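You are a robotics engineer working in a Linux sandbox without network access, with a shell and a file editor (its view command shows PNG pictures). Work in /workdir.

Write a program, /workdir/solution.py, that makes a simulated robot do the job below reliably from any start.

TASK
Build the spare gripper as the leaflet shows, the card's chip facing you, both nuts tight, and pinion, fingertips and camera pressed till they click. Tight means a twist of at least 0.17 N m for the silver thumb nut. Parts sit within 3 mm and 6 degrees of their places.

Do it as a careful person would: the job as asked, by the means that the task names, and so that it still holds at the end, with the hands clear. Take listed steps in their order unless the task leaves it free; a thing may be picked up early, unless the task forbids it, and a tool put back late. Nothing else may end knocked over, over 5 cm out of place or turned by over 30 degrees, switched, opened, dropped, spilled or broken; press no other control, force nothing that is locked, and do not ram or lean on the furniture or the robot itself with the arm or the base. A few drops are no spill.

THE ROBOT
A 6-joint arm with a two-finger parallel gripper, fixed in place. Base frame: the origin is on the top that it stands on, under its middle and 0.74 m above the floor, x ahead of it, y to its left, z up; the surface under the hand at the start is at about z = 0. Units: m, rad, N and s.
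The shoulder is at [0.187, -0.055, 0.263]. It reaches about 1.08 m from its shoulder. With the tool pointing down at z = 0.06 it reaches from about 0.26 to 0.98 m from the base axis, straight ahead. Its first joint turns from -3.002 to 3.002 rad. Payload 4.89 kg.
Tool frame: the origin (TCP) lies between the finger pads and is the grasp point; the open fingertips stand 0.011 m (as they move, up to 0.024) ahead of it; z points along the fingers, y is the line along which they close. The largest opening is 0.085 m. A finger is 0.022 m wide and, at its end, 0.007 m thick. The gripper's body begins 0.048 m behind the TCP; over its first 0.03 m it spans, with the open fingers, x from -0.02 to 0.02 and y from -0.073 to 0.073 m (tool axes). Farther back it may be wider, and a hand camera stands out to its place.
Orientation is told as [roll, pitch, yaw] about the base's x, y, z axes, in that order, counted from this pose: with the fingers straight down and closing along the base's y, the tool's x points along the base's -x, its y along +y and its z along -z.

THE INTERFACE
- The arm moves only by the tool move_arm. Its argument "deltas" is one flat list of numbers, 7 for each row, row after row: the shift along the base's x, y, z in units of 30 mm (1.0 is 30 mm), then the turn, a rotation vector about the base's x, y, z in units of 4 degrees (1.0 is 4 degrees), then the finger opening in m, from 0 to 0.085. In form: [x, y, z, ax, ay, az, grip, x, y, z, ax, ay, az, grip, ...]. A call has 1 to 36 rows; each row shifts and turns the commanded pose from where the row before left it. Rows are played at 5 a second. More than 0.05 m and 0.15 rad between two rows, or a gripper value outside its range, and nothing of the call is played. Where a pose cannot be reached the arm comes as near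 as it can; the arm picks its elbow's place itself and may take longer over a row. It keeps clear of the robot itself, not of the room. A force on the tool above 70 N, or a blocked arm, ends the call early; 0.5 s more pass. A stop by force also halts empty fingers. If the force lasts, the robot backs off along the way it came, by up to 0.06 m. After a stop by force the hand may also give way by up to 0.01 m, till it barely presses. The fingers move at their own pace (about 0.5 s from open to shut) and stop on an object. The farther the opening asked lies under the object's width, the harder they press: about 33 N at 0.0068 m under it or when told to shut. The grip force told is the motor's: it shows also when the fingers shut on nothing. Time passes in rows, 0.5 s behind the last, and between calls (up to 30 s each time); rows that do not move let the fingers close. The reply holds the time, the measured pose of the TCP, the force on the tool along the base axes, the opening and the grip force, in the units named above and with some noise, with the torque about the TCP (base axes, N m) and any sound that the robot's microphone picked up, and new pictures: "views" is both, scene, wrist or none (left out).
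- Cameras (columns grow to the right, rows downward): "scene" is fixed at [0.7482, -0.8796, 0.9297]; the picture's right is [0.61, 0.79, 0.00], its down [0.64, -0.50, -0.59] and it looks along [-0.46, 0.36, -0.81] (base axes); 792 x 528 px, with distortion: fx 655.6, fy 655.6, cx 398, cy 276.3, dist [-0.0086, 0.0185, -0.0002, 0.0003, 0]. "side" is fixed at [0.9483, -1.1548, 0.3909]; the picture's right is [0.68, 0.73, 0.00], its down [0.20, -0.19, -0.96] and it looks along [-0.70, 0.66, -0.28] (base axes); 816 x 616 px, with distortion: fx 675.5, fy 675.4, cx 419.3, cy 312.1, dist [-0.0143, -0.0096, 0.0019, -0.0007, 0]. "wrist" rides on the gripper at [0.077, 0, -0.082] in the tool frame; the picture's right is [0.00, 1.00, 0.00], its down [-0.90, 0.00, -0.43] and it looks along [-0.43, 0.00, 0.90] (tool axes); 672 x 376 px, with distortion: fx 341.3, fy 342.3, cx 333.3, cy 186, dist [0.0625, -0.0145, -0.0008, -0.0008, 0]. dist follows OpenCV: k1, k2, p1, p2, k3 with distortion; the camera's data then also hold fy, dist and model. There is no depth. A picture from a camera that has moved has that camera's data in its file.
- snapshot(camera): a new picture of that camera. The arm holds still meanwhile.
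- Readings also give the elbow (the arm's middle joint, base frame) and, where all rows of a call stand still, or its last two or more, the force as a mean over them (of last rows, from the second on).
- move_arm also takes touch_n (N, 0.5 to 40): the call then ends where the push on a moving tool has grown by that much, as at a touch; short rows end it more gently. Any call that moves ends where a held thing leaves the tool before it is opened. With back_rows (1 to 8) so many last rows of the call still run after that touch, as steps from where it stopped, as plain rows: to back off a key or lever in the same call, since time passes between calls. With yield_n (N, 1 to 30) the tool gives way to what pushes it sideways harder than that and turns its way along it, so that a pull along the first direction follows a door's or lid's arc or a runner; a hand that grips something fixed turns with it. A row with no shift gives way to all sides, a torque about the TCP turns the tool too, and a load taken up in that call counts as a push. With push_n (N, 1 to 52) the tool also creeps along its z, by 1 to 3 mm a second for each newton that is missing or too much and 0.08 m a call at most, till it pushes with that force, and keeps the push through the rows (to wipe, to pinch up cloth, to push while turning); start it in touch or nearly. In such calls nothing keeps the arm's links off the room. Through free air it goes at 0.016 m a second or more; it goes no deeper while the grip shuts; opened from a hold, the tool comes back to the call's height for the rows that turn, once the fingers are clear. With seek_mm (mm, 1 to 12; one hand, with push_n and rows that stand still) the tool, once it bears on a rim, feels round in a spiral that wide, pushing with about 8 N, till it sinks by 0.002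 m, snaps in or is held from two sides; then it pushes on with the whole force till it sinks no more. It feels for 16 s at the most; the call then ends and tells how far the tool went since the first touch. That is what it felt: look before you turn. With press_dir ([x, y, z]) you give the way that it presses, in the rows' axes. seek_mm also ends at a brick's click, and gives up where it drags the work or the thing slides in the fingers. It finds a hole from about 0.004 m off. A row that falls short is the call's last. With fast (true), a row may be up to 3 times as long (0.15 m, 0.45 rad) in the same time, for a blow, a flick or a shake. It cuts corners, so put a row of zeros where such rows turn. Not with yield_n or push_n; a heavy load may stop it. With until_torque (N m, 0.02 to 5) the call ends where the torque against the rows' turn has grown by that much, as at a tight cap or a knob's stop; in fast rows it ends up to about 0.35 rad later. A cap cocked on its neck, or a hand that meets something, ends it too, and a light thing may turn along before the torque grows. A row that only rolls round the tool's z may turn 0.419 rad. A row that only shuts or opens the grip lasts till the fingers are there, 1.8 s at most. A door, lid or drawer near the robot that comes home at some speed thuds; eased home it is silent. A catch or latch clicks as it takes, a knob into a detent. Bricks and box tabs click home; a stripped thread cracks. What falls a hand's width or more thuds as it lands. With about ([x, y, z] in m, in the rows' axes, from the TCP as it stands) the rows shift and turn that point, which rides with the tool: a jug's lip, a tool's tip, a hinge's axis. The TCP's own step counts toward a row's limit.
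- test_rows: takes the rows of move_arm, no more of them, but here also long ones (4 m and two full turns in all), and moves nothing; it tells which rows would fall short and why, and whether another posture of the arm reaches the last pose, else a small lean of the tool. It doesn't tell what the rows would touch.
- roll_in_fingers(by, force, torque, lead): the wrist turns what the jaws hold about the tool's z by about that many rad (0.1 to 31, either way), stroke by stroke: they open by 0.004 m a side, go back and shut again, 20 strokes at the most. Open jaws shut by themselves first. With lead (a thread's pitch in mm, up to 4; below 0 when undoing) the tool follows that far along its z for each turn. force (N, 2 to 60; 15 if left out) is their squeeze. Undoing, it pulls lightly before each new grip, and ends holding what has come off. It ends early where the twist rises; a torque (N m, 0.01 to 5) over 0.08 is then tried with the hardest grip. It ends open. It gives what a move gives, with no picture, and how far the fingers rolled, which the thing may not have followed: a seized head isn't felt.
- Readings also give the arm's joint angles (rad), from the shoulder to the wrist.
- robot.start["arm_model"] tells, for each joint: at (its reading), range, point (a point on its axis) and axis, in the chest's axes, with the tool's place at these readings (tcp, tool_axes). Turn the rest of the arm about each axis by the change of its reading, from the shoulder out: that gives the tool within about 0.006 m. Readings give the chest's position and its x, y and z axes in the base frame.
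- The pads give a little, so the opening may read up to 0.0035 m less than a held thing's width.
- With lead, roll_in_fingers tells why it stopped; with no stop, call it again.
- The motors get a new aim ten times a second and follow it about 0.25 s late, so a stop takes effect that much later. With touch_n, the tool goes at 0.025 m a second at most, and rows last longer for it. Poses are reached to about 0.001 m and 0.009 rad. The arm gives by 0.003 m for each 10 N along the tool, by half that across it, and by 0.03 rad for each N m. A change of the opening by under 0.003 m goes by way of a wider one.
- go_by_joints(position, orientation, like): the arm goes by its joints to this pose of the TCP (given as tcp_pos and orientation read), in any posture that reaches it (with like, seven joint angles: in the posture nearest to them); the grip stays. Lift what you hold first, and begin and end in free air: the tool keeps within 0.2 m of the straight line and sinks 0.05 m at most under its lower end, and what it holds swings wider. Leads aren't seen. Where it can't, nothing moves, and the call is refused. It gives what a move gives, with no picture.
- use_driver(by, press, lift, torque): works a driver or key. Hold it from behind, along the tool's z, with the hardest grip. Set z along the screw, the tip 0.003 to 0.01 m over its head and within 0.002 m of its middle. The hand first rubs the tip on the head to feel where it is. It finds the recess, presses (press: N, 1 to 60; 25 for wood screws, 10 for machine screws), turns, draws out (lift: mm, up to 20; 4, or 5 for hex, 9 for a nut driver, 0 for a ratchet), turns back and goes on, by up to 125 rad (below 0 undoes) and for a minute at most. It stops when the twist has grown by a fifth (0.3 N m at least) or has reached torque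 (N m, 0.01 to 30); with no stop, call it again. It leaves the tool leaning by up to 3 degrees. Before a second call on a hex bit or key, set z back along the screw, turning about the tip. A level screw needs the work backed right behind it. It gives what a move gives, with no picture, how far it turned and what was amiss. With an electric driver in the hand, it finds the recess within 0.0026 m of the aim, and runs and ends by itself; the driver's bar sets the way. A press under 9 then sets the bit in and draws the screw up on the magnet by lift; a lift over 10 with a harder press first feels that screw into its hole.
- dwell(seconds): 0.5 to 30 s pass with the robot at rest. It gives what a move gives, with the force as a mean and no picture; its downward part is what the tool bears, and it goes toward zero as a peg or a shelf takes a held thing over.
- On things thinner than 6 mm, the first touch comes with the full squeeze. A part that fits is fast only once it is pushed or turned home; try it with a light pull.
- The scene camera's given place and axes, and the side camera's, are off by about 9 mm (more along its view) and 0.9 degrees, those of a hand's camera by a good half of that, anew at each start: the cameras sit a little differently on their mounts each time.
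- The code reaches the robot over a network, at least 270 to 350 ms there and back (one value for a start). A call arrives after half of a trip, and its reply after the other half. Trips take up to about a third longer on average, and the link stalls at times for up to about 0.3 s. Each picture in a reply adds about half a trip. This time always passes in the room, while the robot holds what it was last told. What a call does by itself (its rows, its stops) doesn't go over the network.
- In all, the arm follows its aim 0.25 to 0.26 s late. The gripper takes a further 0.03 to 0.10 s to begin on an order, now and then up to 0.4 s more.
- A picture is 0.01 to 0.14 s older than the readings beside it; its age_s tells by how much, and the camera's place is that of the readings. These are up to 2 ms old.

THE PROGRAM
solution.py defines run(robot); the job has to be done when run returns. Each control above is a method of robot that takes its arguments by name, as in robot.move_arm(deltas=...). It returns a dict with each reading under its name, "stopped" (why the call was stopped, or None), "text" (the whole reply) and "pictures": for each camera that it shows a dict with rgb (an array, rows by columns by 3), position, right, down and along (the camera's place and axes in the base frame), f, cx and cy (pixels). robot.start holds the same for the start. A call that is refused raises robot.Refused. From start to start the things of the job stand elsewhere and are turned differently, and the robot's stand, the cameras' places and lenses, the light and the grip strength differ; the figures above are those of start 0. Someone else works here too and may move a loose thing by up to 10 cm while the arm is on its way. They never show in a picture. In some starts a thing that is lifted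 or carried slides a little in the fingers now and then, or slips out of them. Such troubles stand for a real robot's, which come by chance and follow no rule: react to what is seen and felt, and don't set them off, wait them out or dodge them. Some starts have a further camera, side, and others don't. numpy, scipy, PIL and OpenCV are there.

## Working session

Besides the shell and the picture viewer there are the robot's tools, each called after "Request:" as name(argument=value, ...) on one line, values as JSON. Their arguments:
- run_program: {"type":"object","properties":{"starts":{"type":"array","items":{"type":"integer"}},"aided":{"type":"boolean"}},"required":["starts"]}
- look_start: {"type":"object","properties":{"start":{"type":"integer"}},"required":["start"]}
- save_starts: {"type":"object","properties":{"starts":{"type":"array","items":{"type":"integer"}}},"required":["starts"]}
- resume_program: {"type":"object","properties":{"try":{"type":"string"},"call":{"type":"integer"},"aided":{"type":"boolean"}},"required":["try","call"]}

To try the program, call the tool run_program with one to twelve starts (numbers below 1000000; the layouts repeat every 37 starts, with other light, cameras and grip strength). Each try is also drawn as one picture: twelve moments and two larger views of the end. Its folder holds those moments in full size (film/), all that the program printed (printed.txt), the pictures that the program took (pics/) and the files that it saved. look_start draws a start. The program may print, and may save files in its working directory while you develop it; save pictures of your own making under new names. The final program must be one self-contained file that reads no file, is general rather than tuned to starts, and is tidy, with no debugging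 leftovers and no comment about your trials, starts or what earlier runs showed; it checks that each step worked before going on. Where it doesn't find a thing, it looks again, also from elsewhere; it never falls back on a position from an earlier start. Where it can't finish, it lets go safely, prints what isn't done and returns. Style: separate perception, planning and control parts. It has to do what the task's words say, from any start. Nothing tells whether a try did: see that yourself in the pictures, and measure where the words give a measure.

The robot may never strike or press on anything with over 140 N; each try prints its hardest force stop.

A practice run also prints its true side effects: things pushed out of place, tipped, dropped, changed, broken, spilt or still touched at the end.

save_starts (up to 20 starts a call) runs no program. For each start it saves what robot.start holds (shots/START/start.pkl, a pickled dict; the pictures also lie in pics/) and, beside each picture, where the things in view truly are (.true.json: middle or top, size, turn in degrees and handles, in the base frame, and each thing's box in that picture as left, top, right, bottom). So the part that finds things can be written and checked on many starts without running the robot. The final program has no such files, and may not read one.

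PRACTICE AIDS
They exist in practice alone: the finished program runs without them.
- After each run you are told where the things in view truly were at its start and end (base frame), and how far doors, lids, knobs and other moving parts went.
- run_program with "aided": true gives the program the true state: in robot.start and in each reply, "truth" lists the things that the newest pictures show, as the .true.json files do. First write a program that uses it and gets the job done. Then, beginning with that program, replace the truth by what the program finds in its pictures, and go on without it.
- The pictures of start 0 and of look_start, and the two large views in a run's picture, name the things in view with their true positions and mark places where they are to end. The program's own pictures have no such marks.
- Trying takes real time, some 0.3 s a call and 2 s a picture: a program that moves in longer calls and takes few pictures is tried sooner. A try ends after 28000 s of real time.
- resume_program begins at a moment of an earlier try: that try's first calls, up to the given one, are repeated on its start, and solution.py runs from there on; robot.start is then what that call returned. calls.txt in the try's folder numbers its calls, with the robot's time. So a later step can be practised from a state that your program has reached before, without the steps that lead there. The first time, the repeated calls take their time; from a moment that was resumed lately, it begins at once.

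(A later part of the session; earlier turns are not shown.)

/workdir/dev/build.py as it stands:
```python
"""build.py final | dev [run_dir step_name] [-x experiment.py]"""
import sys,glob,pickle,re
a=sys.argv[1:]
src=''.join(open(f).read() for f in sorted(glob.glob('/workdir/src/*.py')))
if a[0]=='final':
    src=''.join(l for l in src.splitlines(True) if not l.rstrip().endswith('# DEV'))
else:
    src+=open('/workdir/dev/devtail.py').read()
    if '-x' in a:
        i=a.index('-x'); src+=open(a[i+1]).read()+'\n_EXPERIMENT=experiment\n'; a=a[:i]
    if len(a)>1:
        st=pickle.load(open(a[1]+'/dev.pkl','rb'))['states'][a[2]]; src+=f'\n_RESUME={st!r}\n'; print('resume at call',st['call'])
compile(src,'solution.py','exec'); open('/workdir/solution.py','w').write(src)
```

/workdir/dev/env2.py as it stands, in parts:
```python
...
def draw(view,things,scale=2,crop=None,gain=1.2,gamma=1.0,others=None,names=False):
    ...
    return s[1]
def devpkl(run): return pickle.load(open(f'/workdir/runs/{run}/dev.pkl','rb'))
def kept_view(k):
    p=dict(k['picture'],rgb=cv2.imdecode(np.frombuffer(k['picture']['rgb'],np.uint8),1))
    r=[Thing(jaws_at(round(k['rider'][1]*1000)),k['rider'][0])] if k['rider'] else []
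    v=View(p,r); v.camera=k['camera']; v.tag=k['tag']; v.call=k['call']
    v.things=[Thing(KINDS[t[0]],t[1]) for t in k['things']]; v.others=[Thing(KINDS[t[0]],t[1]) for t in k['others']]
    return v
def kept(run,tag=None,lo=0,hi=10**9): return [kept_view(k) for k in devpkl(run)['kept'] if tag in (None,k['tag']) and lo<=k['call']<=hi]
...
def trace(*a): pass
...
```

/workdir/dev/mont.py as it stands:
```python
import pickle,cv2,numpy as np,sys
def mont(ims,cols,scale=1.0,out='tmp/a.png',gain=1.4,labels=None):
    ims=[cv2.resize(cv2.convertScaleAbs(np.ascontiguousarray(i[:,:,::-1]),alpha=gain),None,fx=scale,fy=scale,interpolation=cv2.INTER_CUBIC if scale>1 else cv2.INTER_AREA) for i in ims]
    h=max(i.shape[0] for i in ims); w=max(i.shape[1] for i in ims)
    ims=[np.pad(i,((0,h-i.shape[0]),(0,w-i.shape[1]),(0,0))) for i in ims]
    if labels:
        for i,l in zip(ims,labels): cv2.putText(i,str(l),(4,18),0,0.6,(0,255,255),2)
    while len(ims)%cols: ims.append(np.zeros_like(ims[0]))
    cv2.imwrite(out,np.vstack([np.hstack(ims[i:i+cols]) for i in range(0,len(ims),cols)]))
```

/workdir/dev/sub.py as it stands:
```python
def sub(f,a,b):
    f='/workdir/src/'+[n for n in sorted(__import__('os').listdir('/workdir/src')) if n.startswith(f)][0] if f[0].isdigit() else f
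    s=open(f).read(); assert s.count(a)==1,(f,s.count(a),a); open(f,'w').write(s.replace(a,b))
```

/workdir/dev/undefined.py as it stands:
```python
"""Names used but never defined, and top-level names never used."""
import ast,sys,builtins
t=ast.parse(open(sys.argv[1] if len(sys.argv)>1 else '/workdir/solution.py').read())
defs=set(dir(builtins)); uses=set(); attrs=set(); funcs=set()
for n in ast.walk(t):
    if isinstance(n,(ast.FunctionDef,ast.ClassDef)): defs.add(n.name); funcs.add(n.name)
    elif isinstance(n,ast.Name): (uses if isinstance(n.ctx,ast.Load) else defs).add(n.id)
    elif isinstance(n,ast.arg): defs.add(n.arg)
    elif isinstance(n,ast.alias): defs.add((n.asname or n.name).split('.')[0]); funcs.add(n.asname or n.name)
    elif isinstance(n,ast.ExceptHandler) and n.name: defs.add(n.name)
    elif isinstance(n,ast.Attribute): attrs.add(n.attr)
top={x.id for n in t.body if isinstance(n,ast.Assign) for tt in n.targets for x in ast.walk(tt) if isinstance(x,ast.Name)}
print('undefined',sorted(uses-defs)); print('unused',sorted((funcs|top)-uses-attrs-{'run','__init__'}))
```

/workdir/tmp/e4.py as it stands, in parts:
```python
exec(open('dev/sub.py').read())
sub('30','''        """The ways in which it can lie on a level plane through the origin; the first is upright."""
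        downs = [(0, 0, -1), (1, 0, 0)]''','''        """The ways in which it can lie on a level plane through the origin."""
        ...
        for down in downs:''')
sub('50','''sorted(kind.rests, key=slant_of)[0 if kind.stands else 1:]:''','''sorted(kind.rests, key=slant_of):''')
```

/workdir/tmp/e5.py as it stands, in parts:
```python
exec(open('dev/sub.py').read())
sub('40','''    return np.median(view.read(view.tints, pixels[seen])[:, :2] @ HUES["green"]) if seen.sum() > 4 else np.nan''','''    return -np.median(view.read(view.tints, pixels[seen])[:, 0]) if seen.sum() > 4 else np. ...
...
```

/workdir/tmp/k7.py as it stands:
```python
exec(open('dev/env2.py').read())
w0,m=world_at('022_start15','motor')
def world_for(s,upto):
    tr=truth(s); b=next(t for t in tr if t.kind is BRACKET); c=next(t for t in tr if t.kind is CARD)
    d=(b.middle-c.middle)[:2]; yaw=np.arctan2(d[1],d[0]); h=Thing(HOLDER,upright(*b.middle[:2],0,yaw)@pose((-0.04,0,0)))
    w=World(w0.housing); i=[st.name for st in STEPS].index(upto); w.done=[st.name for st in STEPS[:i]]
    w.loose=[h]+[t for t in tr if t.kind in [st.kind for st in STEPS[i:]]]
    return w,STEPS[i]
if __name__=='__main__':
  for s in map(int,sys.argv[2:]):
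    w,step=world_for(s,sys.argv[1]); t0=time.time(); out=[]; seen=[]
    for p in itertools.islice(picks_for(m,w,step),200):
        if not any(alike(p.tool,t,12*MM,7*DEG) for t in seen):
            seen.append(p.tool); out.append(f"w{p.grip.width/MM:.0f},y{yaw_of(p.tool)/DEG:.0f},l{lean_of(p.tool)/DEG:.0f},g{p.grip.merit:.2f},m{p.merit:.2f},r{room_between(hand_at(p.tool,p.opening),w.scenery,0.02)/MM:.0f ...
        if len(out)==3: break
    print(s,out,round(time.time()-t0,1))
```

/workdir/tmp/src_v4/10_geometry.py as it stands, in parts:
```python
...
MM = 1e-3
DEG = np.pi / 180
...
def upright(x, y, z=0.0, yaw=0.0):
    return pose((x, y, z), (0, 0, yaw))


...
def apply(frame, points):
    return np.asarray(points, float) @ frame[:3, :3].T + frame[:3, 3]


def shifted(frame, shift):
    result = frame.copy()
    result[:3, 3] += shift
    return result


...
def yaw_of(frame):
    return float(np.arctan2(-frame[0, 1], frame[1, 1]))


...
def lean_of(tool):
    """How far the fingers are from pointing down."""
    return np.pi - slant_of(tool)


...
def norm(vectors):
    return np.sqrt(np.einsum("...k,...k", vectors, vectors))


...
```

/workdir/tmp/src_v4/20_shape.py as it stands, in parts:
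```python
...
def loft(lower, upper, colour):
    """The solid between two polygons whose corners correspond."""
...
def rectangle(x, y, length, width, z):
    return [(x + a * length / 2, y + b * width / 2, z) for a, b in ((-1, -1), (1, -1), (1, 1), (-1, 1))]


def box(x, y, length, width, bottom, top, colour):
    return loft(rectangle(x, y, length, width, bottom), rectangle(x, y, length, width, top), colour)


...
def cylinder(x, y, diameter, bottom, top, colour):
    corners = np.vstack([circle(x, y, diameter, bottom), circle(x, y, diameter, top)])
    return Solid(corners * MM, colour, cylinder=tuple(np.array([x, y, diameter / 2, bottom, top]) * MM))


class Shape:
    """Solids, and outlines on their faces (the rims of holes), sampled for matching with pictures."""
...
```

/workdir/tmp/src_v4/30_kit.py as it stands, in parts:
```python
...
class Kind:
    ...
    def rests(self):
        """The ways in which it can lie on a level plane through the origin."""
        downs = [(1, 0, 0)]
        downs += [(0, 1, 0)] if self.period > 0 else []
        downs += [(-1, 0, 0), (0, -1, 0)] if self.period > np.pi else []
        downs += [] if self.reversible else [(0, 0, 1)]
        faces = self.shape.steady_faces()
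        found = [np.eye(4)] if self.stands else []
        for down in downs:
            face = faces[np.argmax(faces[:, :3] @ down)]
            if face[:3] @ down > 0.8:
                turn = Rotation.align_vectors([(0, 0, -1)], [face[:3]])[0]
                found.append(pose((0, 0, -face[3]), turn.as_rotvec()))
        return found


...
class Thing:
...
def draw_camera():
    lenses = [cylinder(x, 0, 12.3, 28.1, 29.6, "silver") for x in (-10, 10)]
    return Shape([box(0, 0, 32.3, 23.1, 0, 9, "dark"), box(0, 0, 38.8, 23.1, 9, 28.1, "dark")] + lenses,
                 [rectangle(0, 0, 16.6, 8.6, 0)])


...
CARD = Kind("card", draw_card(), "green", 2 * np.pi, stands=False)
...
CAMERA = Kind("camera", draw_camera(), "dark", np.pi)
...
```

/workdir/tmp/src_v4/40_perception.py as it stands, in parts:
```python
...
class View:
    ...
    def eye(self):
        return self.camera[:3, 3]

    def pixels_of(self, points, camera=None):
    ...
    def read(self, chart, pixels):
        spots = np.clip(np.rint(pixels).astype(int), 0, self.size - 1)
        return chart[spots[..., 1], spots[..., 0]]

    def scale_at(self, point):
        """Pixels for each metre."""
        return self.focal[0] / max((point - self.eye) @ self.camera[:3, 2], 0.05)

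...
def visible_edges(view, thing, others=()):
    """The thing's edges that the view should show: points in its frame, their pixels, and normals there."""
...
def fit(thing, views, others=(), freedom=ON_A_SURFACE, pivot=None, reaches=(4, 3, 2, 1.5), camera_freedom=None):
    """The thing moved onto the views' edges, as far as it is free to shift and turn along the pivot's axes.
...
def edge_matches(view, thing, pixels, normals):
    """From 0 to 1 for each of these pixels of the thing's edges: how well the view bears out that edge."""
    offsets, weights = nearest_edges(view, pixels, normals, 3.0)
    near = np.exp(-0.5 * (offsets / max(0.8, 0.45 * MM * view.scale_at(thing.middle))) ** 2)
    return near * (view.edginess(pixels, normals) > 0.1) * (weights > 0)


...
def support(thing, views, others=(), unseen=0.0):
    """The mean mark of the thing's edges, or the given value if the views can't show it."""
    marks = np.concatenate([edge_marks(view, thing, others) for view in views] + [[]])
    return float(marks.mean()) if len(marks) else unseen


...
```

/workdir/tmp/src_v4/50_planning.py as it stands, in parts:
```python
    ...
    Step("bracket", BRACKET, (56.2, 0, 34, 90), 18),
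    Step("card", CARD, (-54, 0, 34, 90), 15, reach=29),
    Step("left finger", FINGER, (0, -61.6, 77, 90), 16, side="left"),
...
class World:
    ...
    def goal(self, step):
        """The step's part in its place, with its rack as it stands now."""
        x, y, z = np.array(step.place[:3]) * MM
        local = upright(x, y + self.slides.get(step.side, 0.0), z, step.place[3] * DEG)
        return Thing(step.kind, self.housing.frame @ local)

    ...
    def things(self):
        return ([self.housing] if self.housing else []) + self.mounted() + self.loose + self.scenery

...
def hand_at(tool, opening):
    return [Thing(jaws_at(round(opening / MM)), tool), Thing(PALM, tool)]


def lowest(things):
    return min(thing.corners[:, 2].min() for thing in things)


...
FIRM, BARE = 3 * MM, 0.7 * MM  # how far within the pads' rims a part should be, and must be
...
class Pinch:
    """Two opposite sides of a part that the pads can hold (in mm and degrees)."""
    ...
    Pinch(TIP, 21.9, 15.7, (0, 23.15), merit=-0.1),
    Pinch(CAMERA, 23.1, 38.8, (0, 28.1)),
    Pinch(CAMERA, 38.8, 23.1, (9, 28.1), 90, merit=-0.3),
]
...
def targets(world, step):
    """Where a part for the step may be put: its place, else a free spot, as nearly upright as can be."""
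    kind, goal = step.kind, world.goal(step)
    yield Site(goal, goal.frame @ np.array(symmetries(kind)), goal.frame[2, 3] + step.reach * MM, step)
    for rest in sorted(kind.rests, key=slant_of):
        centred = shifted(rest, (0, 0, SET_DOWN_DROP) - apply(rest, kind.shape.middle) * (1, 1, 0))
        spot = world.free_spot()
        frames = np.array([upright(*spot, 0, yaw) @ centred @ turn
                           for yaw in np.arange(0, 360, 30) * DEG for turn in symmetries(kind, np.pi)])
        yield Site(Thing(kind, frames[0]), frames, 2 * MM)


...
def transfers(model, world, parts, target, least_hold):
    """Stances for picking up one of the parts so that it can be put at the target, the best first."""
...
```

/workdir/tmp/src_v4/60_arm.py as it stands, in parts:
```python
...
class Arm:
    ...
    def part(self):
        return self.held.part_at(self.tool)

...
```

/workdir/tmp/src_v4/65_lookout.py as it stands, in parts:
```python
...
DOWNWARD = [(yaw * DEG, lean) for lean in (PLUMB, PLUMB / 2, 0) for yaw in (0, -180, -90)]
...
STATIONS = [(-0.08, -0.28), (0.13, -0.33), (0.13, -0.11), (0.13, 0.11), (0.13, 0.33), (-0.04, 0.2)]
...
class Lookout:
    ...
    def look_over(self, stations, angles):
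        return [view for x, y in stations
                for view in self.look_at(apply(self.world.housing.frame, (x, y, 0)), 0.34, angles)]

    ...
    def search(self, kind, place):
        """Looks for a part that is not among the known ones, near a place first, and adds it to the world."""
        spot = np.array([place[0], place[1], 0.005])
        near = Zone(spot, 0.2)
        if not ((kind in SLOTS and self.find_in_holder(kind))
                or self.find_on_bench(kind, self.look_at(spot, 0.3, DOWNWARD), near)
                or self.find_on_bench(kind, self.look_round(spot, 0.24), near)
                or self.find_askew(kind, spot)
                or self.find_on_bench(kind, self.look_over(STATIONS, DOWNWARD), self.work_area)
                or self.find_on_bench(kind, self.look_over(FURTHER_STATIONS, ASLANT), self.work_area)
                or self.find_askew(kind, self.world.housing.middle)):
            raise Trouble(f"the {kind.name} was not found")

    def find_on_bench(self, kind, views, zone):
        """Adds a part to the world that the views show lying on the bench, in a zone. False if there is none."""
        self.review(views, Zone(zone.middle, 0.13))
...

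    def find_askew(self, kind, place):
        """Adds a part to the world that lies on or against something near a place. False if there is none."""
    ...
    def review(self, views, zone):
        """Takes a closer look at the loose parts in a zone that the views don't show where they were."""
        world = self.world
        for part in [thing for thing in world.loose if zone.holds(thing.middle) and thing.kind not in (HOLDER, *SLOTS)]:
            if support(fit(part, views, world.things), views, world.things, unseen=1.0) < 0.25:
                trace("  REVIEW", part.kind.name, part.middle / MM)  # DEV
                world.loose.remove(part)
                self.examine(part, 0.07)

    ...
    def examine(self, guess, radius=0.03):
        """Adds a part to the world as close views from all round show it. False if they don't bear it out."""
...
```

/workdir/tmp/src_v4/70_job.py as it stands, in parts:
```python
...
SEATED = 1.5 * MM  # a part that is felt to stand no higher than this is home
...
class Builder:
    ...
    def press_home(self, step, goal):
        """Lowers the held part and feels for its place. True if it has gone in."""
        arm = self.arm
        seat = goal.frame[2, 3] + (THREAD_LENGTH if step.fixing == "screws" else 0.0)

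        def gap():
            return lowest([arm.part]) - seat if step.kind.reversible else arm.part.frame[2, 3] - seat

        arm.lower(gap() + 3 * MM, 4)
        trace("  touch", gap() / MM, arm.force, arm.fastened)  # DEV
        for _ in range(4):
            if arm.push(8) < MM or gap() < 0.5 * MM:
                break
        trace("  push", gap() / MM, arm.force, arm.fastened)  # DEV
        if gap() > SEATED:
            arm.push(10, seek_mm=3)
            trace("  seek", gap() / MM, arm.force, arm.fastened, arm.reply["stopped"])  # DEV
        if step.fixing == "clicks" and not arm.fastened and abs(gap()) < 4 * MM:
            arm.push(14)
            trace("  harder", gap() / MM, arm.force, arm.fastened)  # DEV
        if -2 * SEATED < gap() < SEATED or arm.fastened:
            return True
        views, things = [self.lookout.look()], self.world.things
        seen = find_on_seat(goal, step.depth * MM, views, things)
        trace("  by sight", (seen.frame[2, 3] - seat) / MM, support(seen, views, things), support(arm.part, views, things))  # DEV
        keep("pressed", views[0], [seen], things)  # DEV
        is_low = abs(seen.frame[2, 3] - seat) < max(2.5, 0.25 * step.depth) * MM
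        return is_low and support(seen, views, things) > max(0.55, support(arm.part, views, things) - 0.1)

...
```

```bash
cd /workdir; export OMP_NUM_THREADS=1 OPENBLAS_NUM_THREADS=1; for s in 27 28 30 31; do echo "=== $s"; grep "DROP\|ASKEW\|examine\|FAILED\|REVIEW\|pick\|HIND\|BENCH" runs/026_start$s/trace.txt | cut -c1-150 ; done; sed -n '/ 230 card pick/,/ 238 LOST/p;/ 301 card pick/,/ 311 LOST/p' runs/026_start25/trace.txt | cut -c1-200; cat > tmp/m3.py <<'EOF'
exec(open('dev/env2.py').read())
ims=[]
for run,lo,hi in (('026_start21',277,277),('026_start25',65,65),('026_start25',145,145)):
    for v in kept(run,'askew',0,10**6):
        if lo-7<=v.call<=hi:
            p=v.pixels_of(v.things[0].frame[:3,3]+(0,0,0.05)).astype(int); im=np.pad(v.image.astype(np.uint8),((150,150),(150,150),(0,0)))
            ims.append(im[p[1]+30:p[1]+270,p[0]:p[0]+300])
mont(ims,3,scale=1.6,gain=1.3)
EOF
python3 tmp/m3.py
```

```text
=== 27
  32 left end stop pick [432.1 -214.4 6.6] w 13.85 yaw -44.99 lean 0.00 1.10 0.50
  41 DROP left end stop [242.2 -571.1 84.2] 179.89
  53   examine end stop [191.4 -615.5 6.6] [-0.00 -0.00 1.0] [[[191.1 -615.4 6.6] [-0.00 -0.00 1.0] 0.92]]
  54 left end stop pick [191.1 -615.4 6.6] w 13.85 yaw -89.88 lean 0.00 1.10 0.50
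  76 left rack pick [138.0 -684.8 15.3] w 11.60 yaw -163.81 lean 0.00 1.10 0.47
  88   examine rack [132.7 -609.2 15.3] [0.00 -0.00 1.0] [[[132.3 -609.2 15.3] [0.00 -0.00 1.0] 0.72]]
  89 left rack pick [132.3 -609.2 15.3] w 11.60 yaw -163.56 lean 0.00 1.10 0.47
 113 right rack pick [253.0 -697.4 15.3] w 11.60 yaw -173.94 lean 0.00 1.10 0.45
 123 DROP right rack [284.9 -462.7 120.1] 0.17
 142   examine rack [460.4 -506.6 15.3] [0.00 -0.00 1.0] []
 149   ASKEW rack []
 172   examine rack [465.1 -586.2 15.3] [0.00 0.00 1.0] [[[464.9 -586.3 15.3] [0.00 0.00 1.0] 0.67]]
 173 right rack pick [464.9 -586.3 15.3] w 11.60 yaw -125.18 lean 0.00 1.10 0.48
 195 left finger pick [245.0 -364.3 36.3] w 19.50 yaw -80.41 lean 0.00 1.10 0.50
 205 DROP left finger [248.6 -558.5 141.1] 0.41
 219   examine finger [170.6 -629.1 12.5] [-0.98 0.00 0.21] [[[170.1 -629.2 12.5] [-0.98 0.00 0.21] 0.73]]
 220 left finger pick [275.2 -278.4 36.3] w 19.50 yaw -112.72 lean 0.00 1.10 0.49
 245 left fingertip pick [306.7 -344.8 11.6] w 15.70 yaw -149.45 lean 0.00 1.10 0.46
 253 DROP left fingertip [274.8 -568.4 173.8] 0.29
 268   examine fingertip [349.5 -635.0 11.0] [0.00 -1.0 0.00] [[[349.7 -635.1 10.9] [0.00 -1.0 0.00] 0.64]]
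 269 left fingertip pick [391.8 -335.9 11.6] w 15.70 yaw 27.03 lean 0.00 1.10 0.45
=== 28
  32 left spacer pick [420.1 -798.9 5.7] w 13.70 yaw -75.02 lean 0.00 0.71 0.50
  40 DROP left spacer [247.7 -522.0 108.7] 179.89
  56   ASKEW spacer [[[230.4 -507.8 40.7] [-1.00 -0.00 -0.03] 0.81]]
  57 left spacer pick [377.3 -904.6 5.7] w 13.70 yaw -75.01 lean 10.00 0.84 0.50
  82 FAILED right spacer the spacer can't be gripped where it lies
  83 card pick [167.7 -297.8 30.8] w 35.80 yaw -18.19 lean 4.30 0.96 0.47
  92 DROP card [343.5 -312.0 48.2] 52.73
 117   examine card [352.3 -309.2 1.5] [-0.00 1.0 -0.00] [[[352.0 -309.9 1.5] [0.00 1.0 -0.00] 0.86]]
 118 card pick [352.0 -309.9 1.5] w 35.80 yaw 21.41 lean 0.00 0.34 0.45
 127   put BENCH [0.00 1.0 0.00] yaw -60.00 lean 0.11 0.50
 157   examine card [431.8 -449.7 1.5] [-0.00 -1.0 -0.00] [[[431.0 -449.6 1.5] [-0.00 1.0 0.00] 0.92]]
 158 card pick [431.0 -449.6 1.5] w 35.80 yaw -60.19 lean 60.00 0.23 0.50
 209   ASKEW card []
 243   ASKEW card []
 243 FAILED card the card was not found
=== 30
  32 motor pick [404.5 -623.8 18.2] w 24.60 yaw -90.02 lean 0.00 0.96 0.50
  41 DROP motor [252.1 -512.9 122.8] 0.00
  57   ASKEW motor [[[302.2 -500.6 49.8] [-0.96 0.01 0.28] 0.57]]
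  57 FAILED motor the motor can't be gripped where it lies
  58 front roller pick [348.5 -815.2 4.1] w 15.60 yaw -74.97 lean 0.00 0.73 0.50
  66 DROP front roller [286.4 -468.2 108.9] 0.17
  80   examine roller [309.6 -636.3 7.7] [-1.0 -0.00 0.00] []
  90   examine roller [310.0 -621.1 7.7] [-1.0 0.00 0.00] []
 103   examine roller [219.5 -595.4 7.7] [-1.0 0.00 0.00] []
 110   ASKEW roller [[[213.6 -535.9 16.5] [-1.00 -0.00 0.02] 0.66]]
 111 front roller pick [325.0 -765.5 4.1] w 15.60 yaw -74.93 lean 0.00 0.73 0.50
 133 right end stop pick [413.8 -179.4 6.6] w 13.85 yaw -45.01 lean 0.00 1.10 0.50
 142 DROP right end stop [283.0 -400.7 90.1] 179.89
 166   ASKEW end stop []
 180   REVIEW roller [213.6 -535.9 16.5]
 187   examine roller [213.6 -535.9 16.5] [-1.00 -0.00 0.02] []
 207   ASKEW end stop []
 207 FAILED right end stop the end stop was not found
 208 bracket pick [194.9 -224.2 44.3] w 27.50 yaw -2.92 lean 10.00 0.80 0.46
 218 DROP bracket [344.4 -490.2 99.5] 1.54
 242   examine bracket [350.6 -513.4 12.2] [-1.00 0.00 0.07] [[[350.7 -513.4 12.2] [-1.00 -0.00 0.07] 0.68]]
 243 bracket pick [350.7 -513.4 12.2] w 17.00 yaw -80.69 lean 36.23 1.07 0.45
 269 camera pick [308.1 -132.3 14.8] w 23.10 yaw -125.18 lean 10.00 1.10 0.46
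 277 DROP camera [340.6 -501.1 133.0] 0.21
 294   examine camera [371.1 -505.6 14.8] [-0.00 0.00 1.00] [[[371.2 -505.4 14.8] [-0.00 0.00 1.0] 0.59]]
 295 camera pick [371.2 -505.4 14.8] w 38.80 yaw -167.52 lean 0.00 0.60 0.26
 326   put BENCH [0.00 0.00 1.0] yaw -60.00 lean 8.78 0.50
 343   examine camera [433.2 -515.0 14.8] [-0.00 -0.00 1.0] [[[432.9 -515.5 14.8] [0.00 -0.00 1.0] 0.62]]
 344 camera pick [432.9 -515.5 14.8] w 23.10 yaw -150.01 lean 0.00 1.10 0.46
=== 31
  32 back roller pick [248.5 -830.0 4.1] w 15.60 yaw -90.00 lean 0.00 0.73 0.50
  42 DROP back roller [228.1 -515.5 89.1] 179.84
  60   examine roller [241.6 -570.5 7.7] [-1.0 0.00 -0.00] []
  70   examine roller [254.1 -700.4 7.7] [-1.0 0.00 -0.00] []
  85   examine roller [69.4 -500.6 7.7] [-1.0 0.00 0.00] [[[69.3 -500.8 7.7] [-1.0 -0.00 0.00] 0.58]]
  86 back roller pick [221.9 -912.6 4.2] w 15.60 yaw -89.97 lean 10.00 0.53 0.50
 105 left rack pick [154.5 -738.0 15.3] w 11.60 yaw -8.42 lean 0.00 1.10 0.46
 128 right rack pick [252.6 -718.2 15.3] w 11.60 yaw -175.33 lean 0.00 1.10 0.45
 138 DROP right rack [269.0 -492.3 119.5] 0.37
 162   examine rack [391.0 -641.2 15.3] [-0.00 0.00 1.0] [[[391.4 -642.7 15.3] [0.00 -0.00 1.0] 0.75]]
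 163 right rack pick [391.4 -642.7 15.3] w 11.60 yaw -15.08 lean 0.00 1.10 0.48
 187 right finger pick [261.7 -282.1 36.3] w 19.50 yaw 61.42 lean 0.00 1.10 0.38
 195 DROP right finger [269.3 -403.4 141.1] 0.53
 206   examine finger [287.2 -355.3 12.5] [-0.98 0.00 0.21] [[[287.0 -355.6 12.5] [-0.98 0.00 0.21] 0.83]]
 207 right finger pick [241.7 -352.0 36.3] w 19.50 yaw 115.37 lean 0.00 1.10 0.34
 230 right fingertip pick [397.0 -373.2 11.6] w 15.70 yaw 10.35 lean 0.00 1.10 0.47
 238 DROP right fingertip [298.8 -410.4 148.4] 0.21
 262   ASKEW fingertip [[[288.8 -494.4 85.0] [-0.19 0.01 0.98] 0.52]]
 263 right fingertip pick [366.9 -328.9 11.6] w 15.70 yaw -151.84 lean 0.00 1.10 0.45
 230 card pick [462.4 -303.4 1.5] w 35.80 yaw 9.44 lean 0.00 0.20 0.48
 233   sight [-0.32 -0.12 0.00] 0.87
 234   sight [0.58 -0.03 0.00] 0.91
 236   sight [-0.08 0.05 0.00] 0.92
 237   closed 0.00 [-0.85 0.02 6.9]
 238 LOST [462.5 -303.4 1.5]
 301 card pick [464.8 -310.1 1.5] w 35.80 yaw 9.25 lean 0.00 -0.10 0.48
 304   sight [-0.43 -0.14 0.00] 0.90
 305   sight [0.41 -0.15 0.00] 0.92
 309   sight [-0.04 0.11 0.00] 0.90
 310   closed 13.90 [-0.76 0.56 7.2]
 311 LOST [464.8 -310.2 1.5]
```

View /workdir/tmp/a.png

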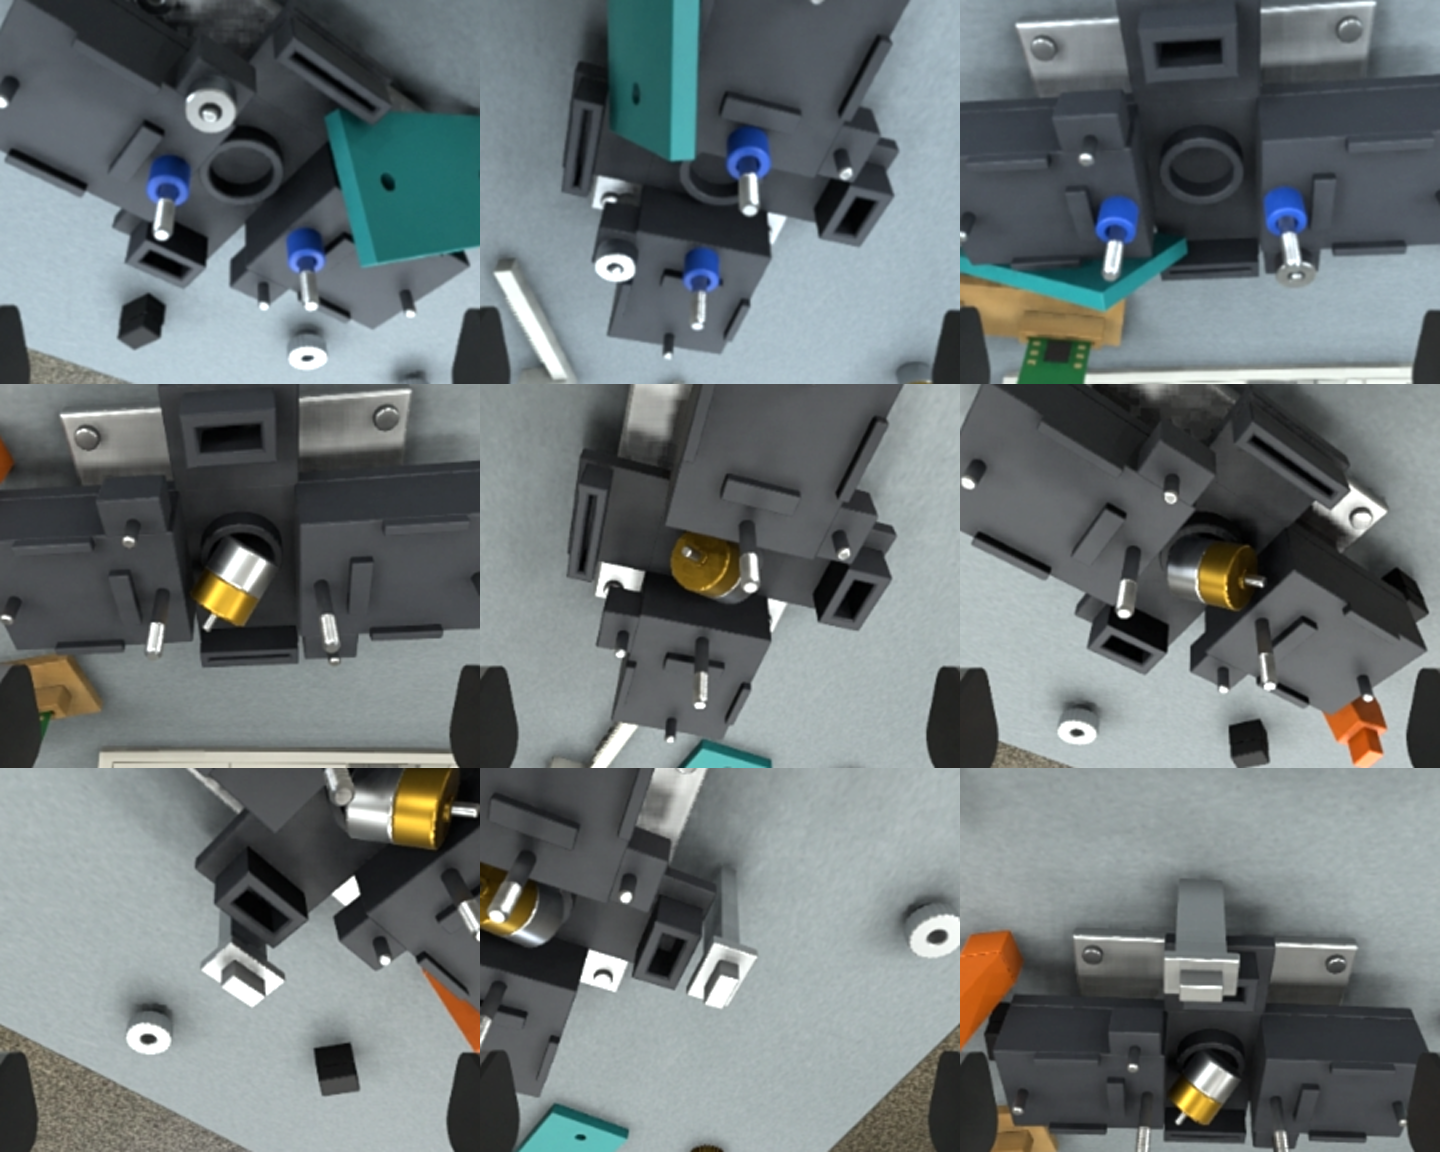

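```bash
cd /workdir; export OMP_NUM_THREADS=1 OPENBLAS_NUM_THREADS=1; cat > tmp/e6.py <<'EOF'
exec(open('dev/sub.py').read())
sub('30','''        """The ways in which it can lie on a level plane through the origin."""''','''        """The ways in which it can lie on a level plane through the origin; the first is upright."""''')
sub('30','''        found = [np.eye(4)] if self.stands else []''','''        found = [np.eye(4)]''')
sub('50','''sorted(kind.rests, key=slant_of):''','''sorted(kind.rests, key=slant_of)[0 if kind.stands else 1:]:''')
sub('65','''self.examine(part, 0.07)''','''self.examine(part, 0.12)''')
sub('65','''                or self.find_askew(kind, spot)
                or self.find_on_bench(kind, self.look_over(STATIONS, DOWNWARD), self.work_area)
''','''                or self.find_on_bench(kind, self.look_over(STATIONS, DOWNWARD), self.work_area)
                or self.find_askew(kind, spot)
''')
EOF
python3 tmp/e6.py; sed -n '/ 158 card pick/,/ASKEW/p' runs/026_start28/trace.txt | cut -c1-200; sed -n '/ 295 camera pick/,/BENCH/p' runs/026_start30/trace.txt | cut -c1-200
cat > tmp/m4.py <<'EOF'
exec(open('tmp/k7.py').read().split("if __name__")[0])
w,step=world_for(0,'card'); w.loose=[t for t in w.loose if t.kind is not CARD]
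for rest in CARD.rests[1:]:
  for yaw in (0,90,180,270):
    c=Thing(CARD,upright(0.42,-0.6,0,yaw*DEG)@shifted(rest,-apply(rest,CARD.shape.middle)*(1,1,0))); w.loose.append(c); t0=time.time()
    p=next(transfers(m,w,[c],next(targets(w,step)),BARE),None)
    print(rest[2,1].round(),yaw,p and (round(lean_of(p.tool)/DEG),round(yaw_of(p.tool)/DEG),round(p.grip.merit,2),p.grip.contact/MM,round(lowest(hand_at(p.tool,p.grip.width))/MM,1)),round(time.time()-t0,1)); w.loose.pop()
EOF
timeout 300 python3 tmp/m4.py
```

```text
 158 card pick [431.0 -449.6 1.5] w 35.80 yaw -60.19 lean 60.00 0.23 0.50
 161   sight [0.05 0.37 0.00] 0.74
 162   sight [0.37 -0.37 0.00] 0.87
 165   sight [-0.42 -0.25 0.00] 0.86
 166   closed 36.00 [-0.03 -0.27 0.84]
 168   put goal [0.00 -0.00 1.0] yaw 0.01 lean 29.90 0.43
 175   touch 16.72 [0.30 0.00 0.80] False
 176   push 16.31 [-0.16 -0.21 7.2] False
 177      > the tool went since the first touch: [0.0043, -0.0001, -0.0151] stopped in row 5: it sank and bears again, or is held from two sides; the commanded pose is now the measured one
 177   seek 1.15 [-0.07 0.24 7.1] False stopped in row 5: it sank and bears again, or is held from two sides; the commanded pose is now the measured one
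 180   placed [0.07 0.33 3.9] 0.58 1 False
 186   placed [0.49 -0.95 6.5] 0.33 3 False
 195   in holder card 0.00
 209   ASKEW card []
 295 camera pick [371.2 -505.4 14.8] w 38.80 yaw -167.52 lean 0.00 0.60 0.26
 297   sight [0.65 -0.08 -0.00] 0.65
 298   sight [-0.13 -0.02 0.00] 0.57
 300   sight [-0.23 -0.57 0.00] 0.48
 301   closed 42.10 [0.07 0.05 0.20]
 303   put goal [-0.00 0.00 1.0] yaw 0.02 lean 0.23 0.46
 308   SLID [1.5 -0.00 -2.8] [8.6 -0.00 0.00] 0.73
 310   put goal [-0.00 0.00 1.0] yaw 0.02 lean 8.78 0.46
 317   touch 12.87 [0.70 -0.90 1.4] False
 318   push 12.48 [-0.45 0.02 6.7] False
 319      > the tool went since the first touch: [-0.0015, 0.0012, -0.0002]
 319   seek 12.49 [-0.85 -0.14 7.6] False None
 320   by sight 11.19 0.66 0.64
 326   put BENCH [0.00 0.00 1.0] yaw -60.00 lean 8.78 0.50
-1.0 0 None 0.2
-1.0 90 None 0.1
-1.0 180 None 0.1
-1.0 270 None 0.4
1.0 0 (40, -90, np.float64(-0.19), array([ 0. ,  0.4, 45.7]), np.float64(-0.4)) 0.4
1.0 90 (60, 0, np.float64(0.23), array([ 0. ,  0.2, 41.9]), np.float64(-0.4)) 0.3
1.0 180 None 0.1
1.0 270 None 0.1
```

```bash
cd /workdir; export OMP_NUM_THREADS=1 OPENBLAS_NUM_THREADS=1; grep -h -A5 "w 38.80" runs/0*/trace.txt | grep closed; python3 - <<'EOF'
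import re,glob,collections
d=collections.defaultdict(list)
for f in glob.glob('/workdir/runs/02*/trace.txt'):
    w=None
    for l in open(f):
        m=re.search(r'(\w+) pick .* w ([\d.]+)',l)
        if m: w=(m.group(1),m.group(2))
        m=re.search(r'closed ([\d.]+)',l)
        if m and w: d[w].append(round(float(m.group(1))-float(w[1]),1)); w=None
for k,v in sorted(d.items()): v=sorted(v); print(k,len(v),v[:3],v[-3:])
EOF
cat > tmp/e7.py <<'EOF'
exec(open('dev/sub.py').read())
sub('50','15, reach=29)','15, reach=18)')
sub('70','''        if -2 * SEATED < gap() < SEATED or arm.fastened:
''','''        is_centred = norm((arm.part.frame - goal.frame)[:2, 3]) < 3.2 * MM
        if (is_centred and -2 * SEATED < gap() < SEATED) or arm.fastened:
''')
EOF
python3 tmp/e7.py; timeout 300 python3 tmp/m4.py; python3 tmp/k7.py card 0 3 15; grep -h "since the first touch" runs/02[014]*/trace.txt | sed 's/.*touch: //' | cut -c1-32 | tr '\n' ' '
```

```text
 517   closed 41.90 [0.10 -0.17 0.45]
 619   closed 42.10 [-0.02 0.01 0.20]
 301   closed 42.10 [0.07 0.05 0.20]
('bracket', '17.00') 8 [0.3, 0.5, 0.7] [0.9, 1.0, 1.1]
('bracket', '27.50') 14 [-27.5, -27.5, -0.1] [0.6, 0.6, 0.7]
('camera', '23.10') 5 [0.6, 0.7, 0.8] [0.8, 0.9, 0.9]
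('camera', '38.80') 3 [3.1, 3.3, 3.3] [3.1, 3.3, 3.3]
('card', '35.80') 37 [-35.8, -35.8, -35.8] [0.3, 0.4, 0.5]
('cover', '55.70') 13 [0.0, 0.1, 0.1] [0.4, 0.5, 0.5]
('finger', '19.50') 23 [0.4, 0.4, 0.4] [0.9, 1.0, 1.1]
('finger', '7.60') 4 [0.3, 0.4, 0.5] [0.4, 0.5, 0.6]
('fingertip', '15.70') 22 [0.1, 0.1, 0.1] [0.6, 0.6, 0.7]
('fingertip', '21.90') 2 [0.0, 0.4] [0.0, 0.4]
('motor', '24.60') 18 [-0.2, -0.1, -0.1] [0.3, 0.4, 0.4]
('nut', '23.90') 20 [-0.1, 0.2, 0.3] [1.1, 1.1, 1.3]
('pinion', '23.50') 14 [-0.8, -0.7, -0.4] [0.2, 0.2, 0.4]
('rack', '11.60') 29 [0.2, 0.2, 0.2] [0.6, 0.6, 0.8]
('roller', '15.60') 28 [-0.2, -0.2, -0.2] [0.5, 0.7, 0.8]
('spacer', '13.70') 29 [-0.4, -0.3, -0.3] [0.4, 0.4, 0.5]
('stop', '13.85') 28 [-0.4, -0.4, -0.3] [0.2, 0.2, 0.3]
-1.0 0 None 0.2
-1.0 90 None 0.1
-1.0 180 None 0.4
-1.0 270 None 0.4
1.0 0 (40, -90, np.float64(0.18), array([ 0. ,  0.2, 34.8]), np.float64(-0.4)) 0.3
1.0 90 (50, 0, np.float64(0.2), array([ 0. ,  0.1, 37.5]), np.float64(-0.4)) 0.1
1.0 180 None 0.1
1.0 270 None 0.1
0 ['w36,y-176,l0,g0.96,m0.46,r20,q140', 'w36,y4,l0,g0.96,m0.44,r20,q140', 'w36,y4,l10,g1.00,m0.45,r20,q139'] 2.1
3 ['w36,y-176,l0,g0.96,m0.46,r20,q150', 'w36,y4,l0,g0.96,m0.45,r20,q150', 'w36,y4,l10,g1.00,m0.45,r20,q148'] 1.3
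15 ['w36,y-161,l0,g0.96,m0.45,r8,q156', 'w36,y19,l0,g0.96,m0.41,r8,q156', 'w36,y-161,l10,g1.00,m0.46,r14,q155'] 1.1
[-0.0003, 0.0001, -0.0007] stopp [-0.0009, -0.0009, -0.0007] stop [0.0001, 0.0011, -0.0049] stoppe [0.0007, -0.0007, -0.0026] stopp [0.0003, 0.0014, -0.0004] [-0.0001, -0.0023, -0.0002] [0.002, 0.0004, 0.0] [0.0022, 0.0011, 0.0] [0.0003, 0.0009, -0.0101] stoppe [-0.0011, 0.0005, -0.0182] stopp [-0.0012, 0.0032, -0.0024] [-0.0006, 0.001, 0.0003] stopped [0.0068, 0.0027, -0.0463] stoppe [-0.0036, 0.0057, -0.0097] stopp [0.0012, 0.0027, -0.0072] heard: [-0.0035, 0.0002, -0.0177] stopp [-0.0026, 0.0006, -0.0158] stopp [0.0006, -0.0006, -0.0004] [0.0006, 0.0007, -0.0147] stoppe [0.0021, -0.0002, -0.018] stoppe [0.0011, 0.0006, -0.0015] [-0.0017, 0.0006, -0.015] stoppe 
```

```bash
cd /workdir; export OMP_NUM_THREADS=1 OPENBLAS_NUM_THREADS=1; cat > tmp/m5.py <<'EOF'
exec(open('dev/env2.py').read())
ims=[]
for run in ('026_start30','021_start12'):
  for k in devpkl(run)['kept']:
    if k['things'] and k['things'][0][0]=='camera' and k['tag'] in('examine','sight','placed'):
        v=kept_view(k); 
        if v.scale_at(v.things[0].middle)>1500: ims.append(cv2.resize(draw(v,v.things,5,10,gain=1.3,gamma=0.6,others=v.others),(380,380)))
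print(len(ims)); mont(ims[:3]+ims[4:9]+ims[-4:],4,gain=1.0)
EOF
python3 tmp/m5.py
```

```text
19
```

View /workdir/tmp/a.png

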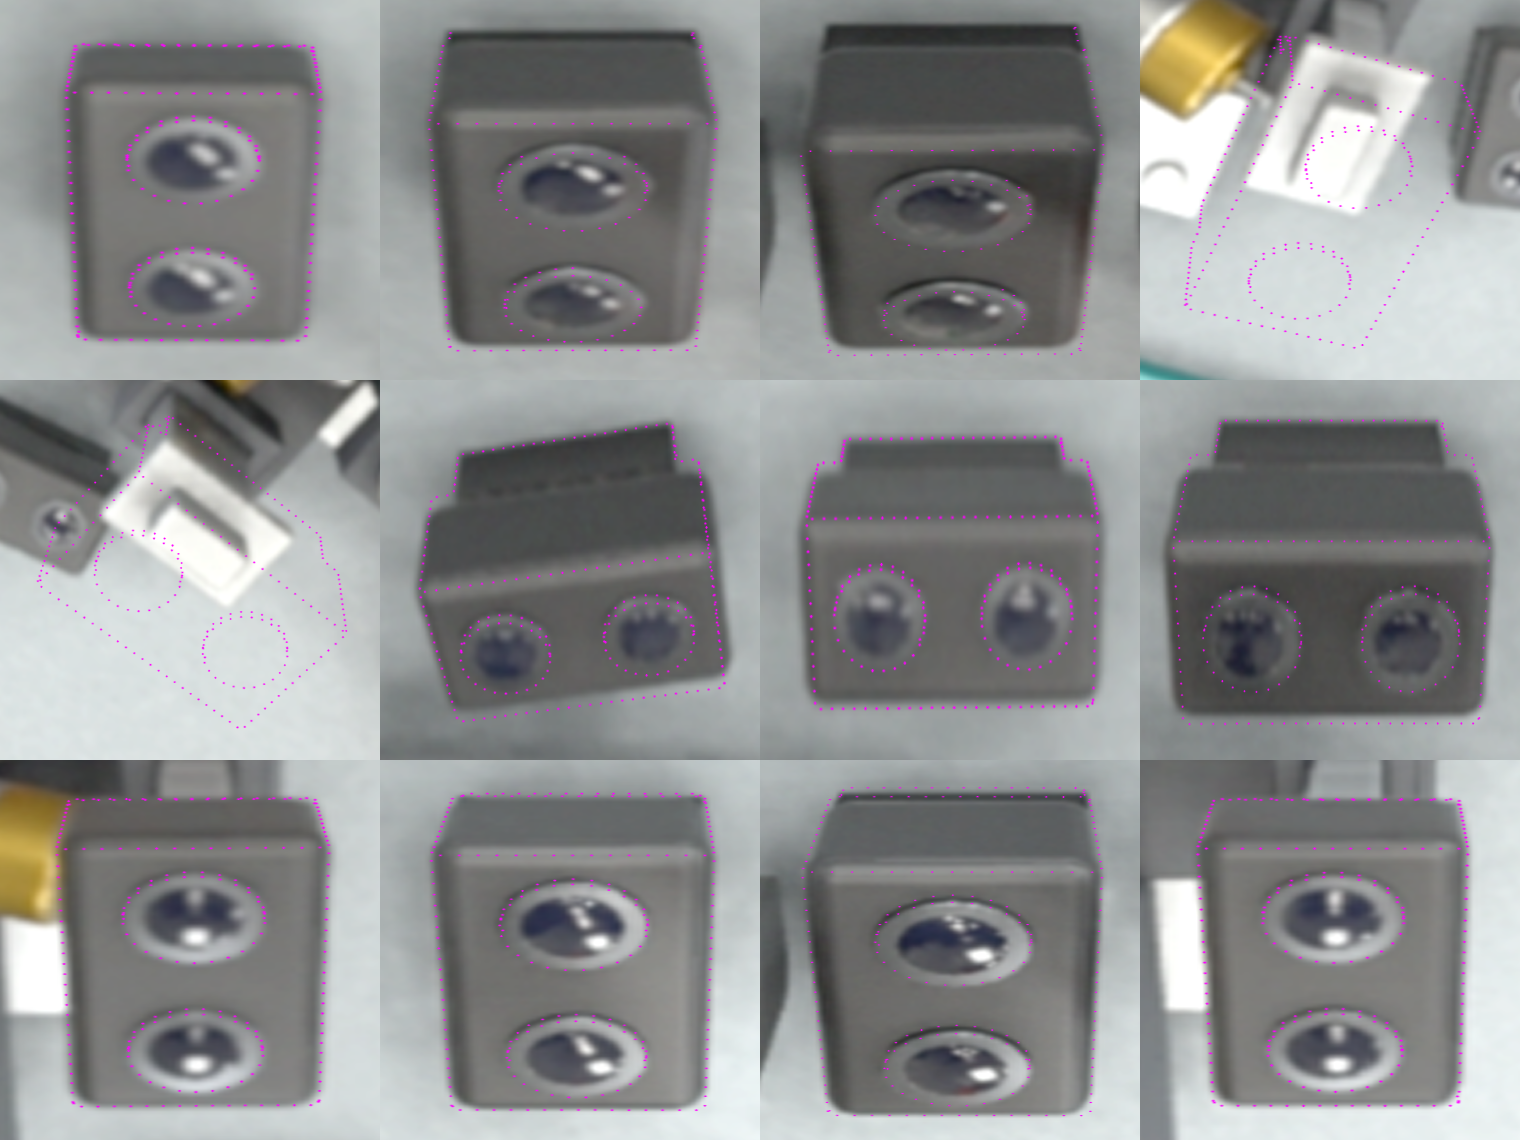

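```bash
cd /workdir; export OMP_NUM_THREADS=1 OPENBLAS_NUM_THREADS=1; cat > tmp/m6.py <<'EOF'
exec(open('dev/env2.py').read())
import os
views=[]
for run in sorted(os.listdir('runs')):
  if not run.startswith(('020','021','026')) or not os.path.exists(f'runs/{run}/dev.pkl'): continue
  for k in devpkl(run)['kept']:
    if k['things'] and k['things'][0][0]=='camera' and k['tag'] in('examine','sight'):
        v=kept_view(k)
        if v.scale_at(v.things[0].middle)>1400 and support(v.things[0],[v],v.others)>0.4: views.append(v)
print(len(views))
def make(p,mode):
    L,W,z0,z1,c,l,w,lx,ld,lh=p
    lenses=[cylinder(x,0,ld,z1,z1+lh,'silver') for x in(-lx,lx)]
    body=[box(0,0,L,W,z0,z1,'dark')] if mode==0 else [box(0,0,L,W,z0,z1-c,'dark'),loft(rectangle(0,0,L,W,z1-c),rectangle(0,0,L-2*c,W-2*c,z1),'dark')]
    return Kind('camera',Shape([box(0,0,l,w,0,z0,'dark')]+body+lenses),'dark',np.pi)
def score(p,mode):
    k=make(p,mode); tot=[];ms=[]
    for v in views:
        t=fit(Thing(k,v.things[0].frame),[v],[],reaches=(3,1.5)); _,px,n=visible_edges(v,t); m=edge_matches(v,t,px,n); ms.append(m.mean())
    return np.mean(ms)
mode=int(sys.argv[1]); p=np.array([38.8,23.1,9,28.1,1.2,32.3,23.1,10,12.3,1.5]); 
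if mode: p[:2]+=(1,0.5)
best=score(p,mode); print(best)
for st in (1.0,0.5,0.3):
    for i in range(len(p)):
        if i==4 and not mode: continue
        for d in(st,-st):
            while True:
                q=p.copy(); q[i]+=d
                if q[4]<0.4 or q[9]<0.3: break
                s=score(q,mode)
                if s>best+1e-3: best,p=s,q
                else: break
    print(mode,round(best,3),p,flush=True)
EOF
(timeout 500 python3 tmp/m6.py 0 > tmp/o0.txt &  timeout 500 python3 tmp/m6.py 1 > tmp/o1.txt; wait); cat tmp/o0.txt tmp/o1.txt
```

```text
23
0.7132866513935339
0 0.743 [39.8 23.1 10.  27.1  1.2 32.3 24.1 10.  12.3  1.5]
0 0.764 [40.3 23.1 10.5 27.1  1.2 31.8 24.1 10.  12.3  2. ]
0 0.768 [40.3 23.1 10.8 26.8  1.2 31.8 23.8 10.  12.3  2. ]
23
0.6462410232377721
1 0.682 [39.8 22.6 10.  28.1  1.2 31.3 23.1 10.  12.3  0.5]
1 0.729 [40.3 22.6 10.5 28.6  1.7 31.3 23.6 10.  12.3  0.5]
1 0.743 [40.3 22.9 10.5 28.6  1.7 31.6 23.6 10.  12.3  0.5]
```

```bash
cd /workdir; export OMP_NUM_THREADS=1 OPENBLAS_NUM_THREADS=1; cat > tmp/e8.py <<'EOF'
exec(open('dev/sub.py').read())
sub('30','''    lenses = [cylinder(x, 0, 12.3, 28.1, 29.6, "silver") for x in (-10, 10)]
    return Shape([box(0, 0, 32.3, 23.1, 0, 9, "dark"), box(0, 0, 38.8, 23.1, 9, 28.1, "dark")] + lenses,''','''    lenses = [cylinder(x, 0, 12.3, 27, 29, "silver") for x in (-10, 10)]
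    return Shape([box(0, 0, 31.8, 23.4, 0, 10.6, "dark"), box(0, 0, 40.3, 23.4, 10.6, 27, "dark")] + lenses,''')
sub('50','''    Pinch(CAMERA, 23.1, 38.8, (0, 28.1)),
    Pinch(CAMERA, 38.8, 23.1, (9, 28.1), 90, merit=-0.3),''','''    Pinch(CAMERA, 23.4, 40.3, (0, 27)),
    Pinch(CAMERA, 41.6, 23.4, (10.6, 27), 90, merit=-0.3),''')
EOF
python3 tmp/e8.py; python3 dev/build.py final; python3 dev/undefined.py; python3 dev/build.py dev; cp -r src tmp/src_v5
```

```text
undefined []
unused []
```

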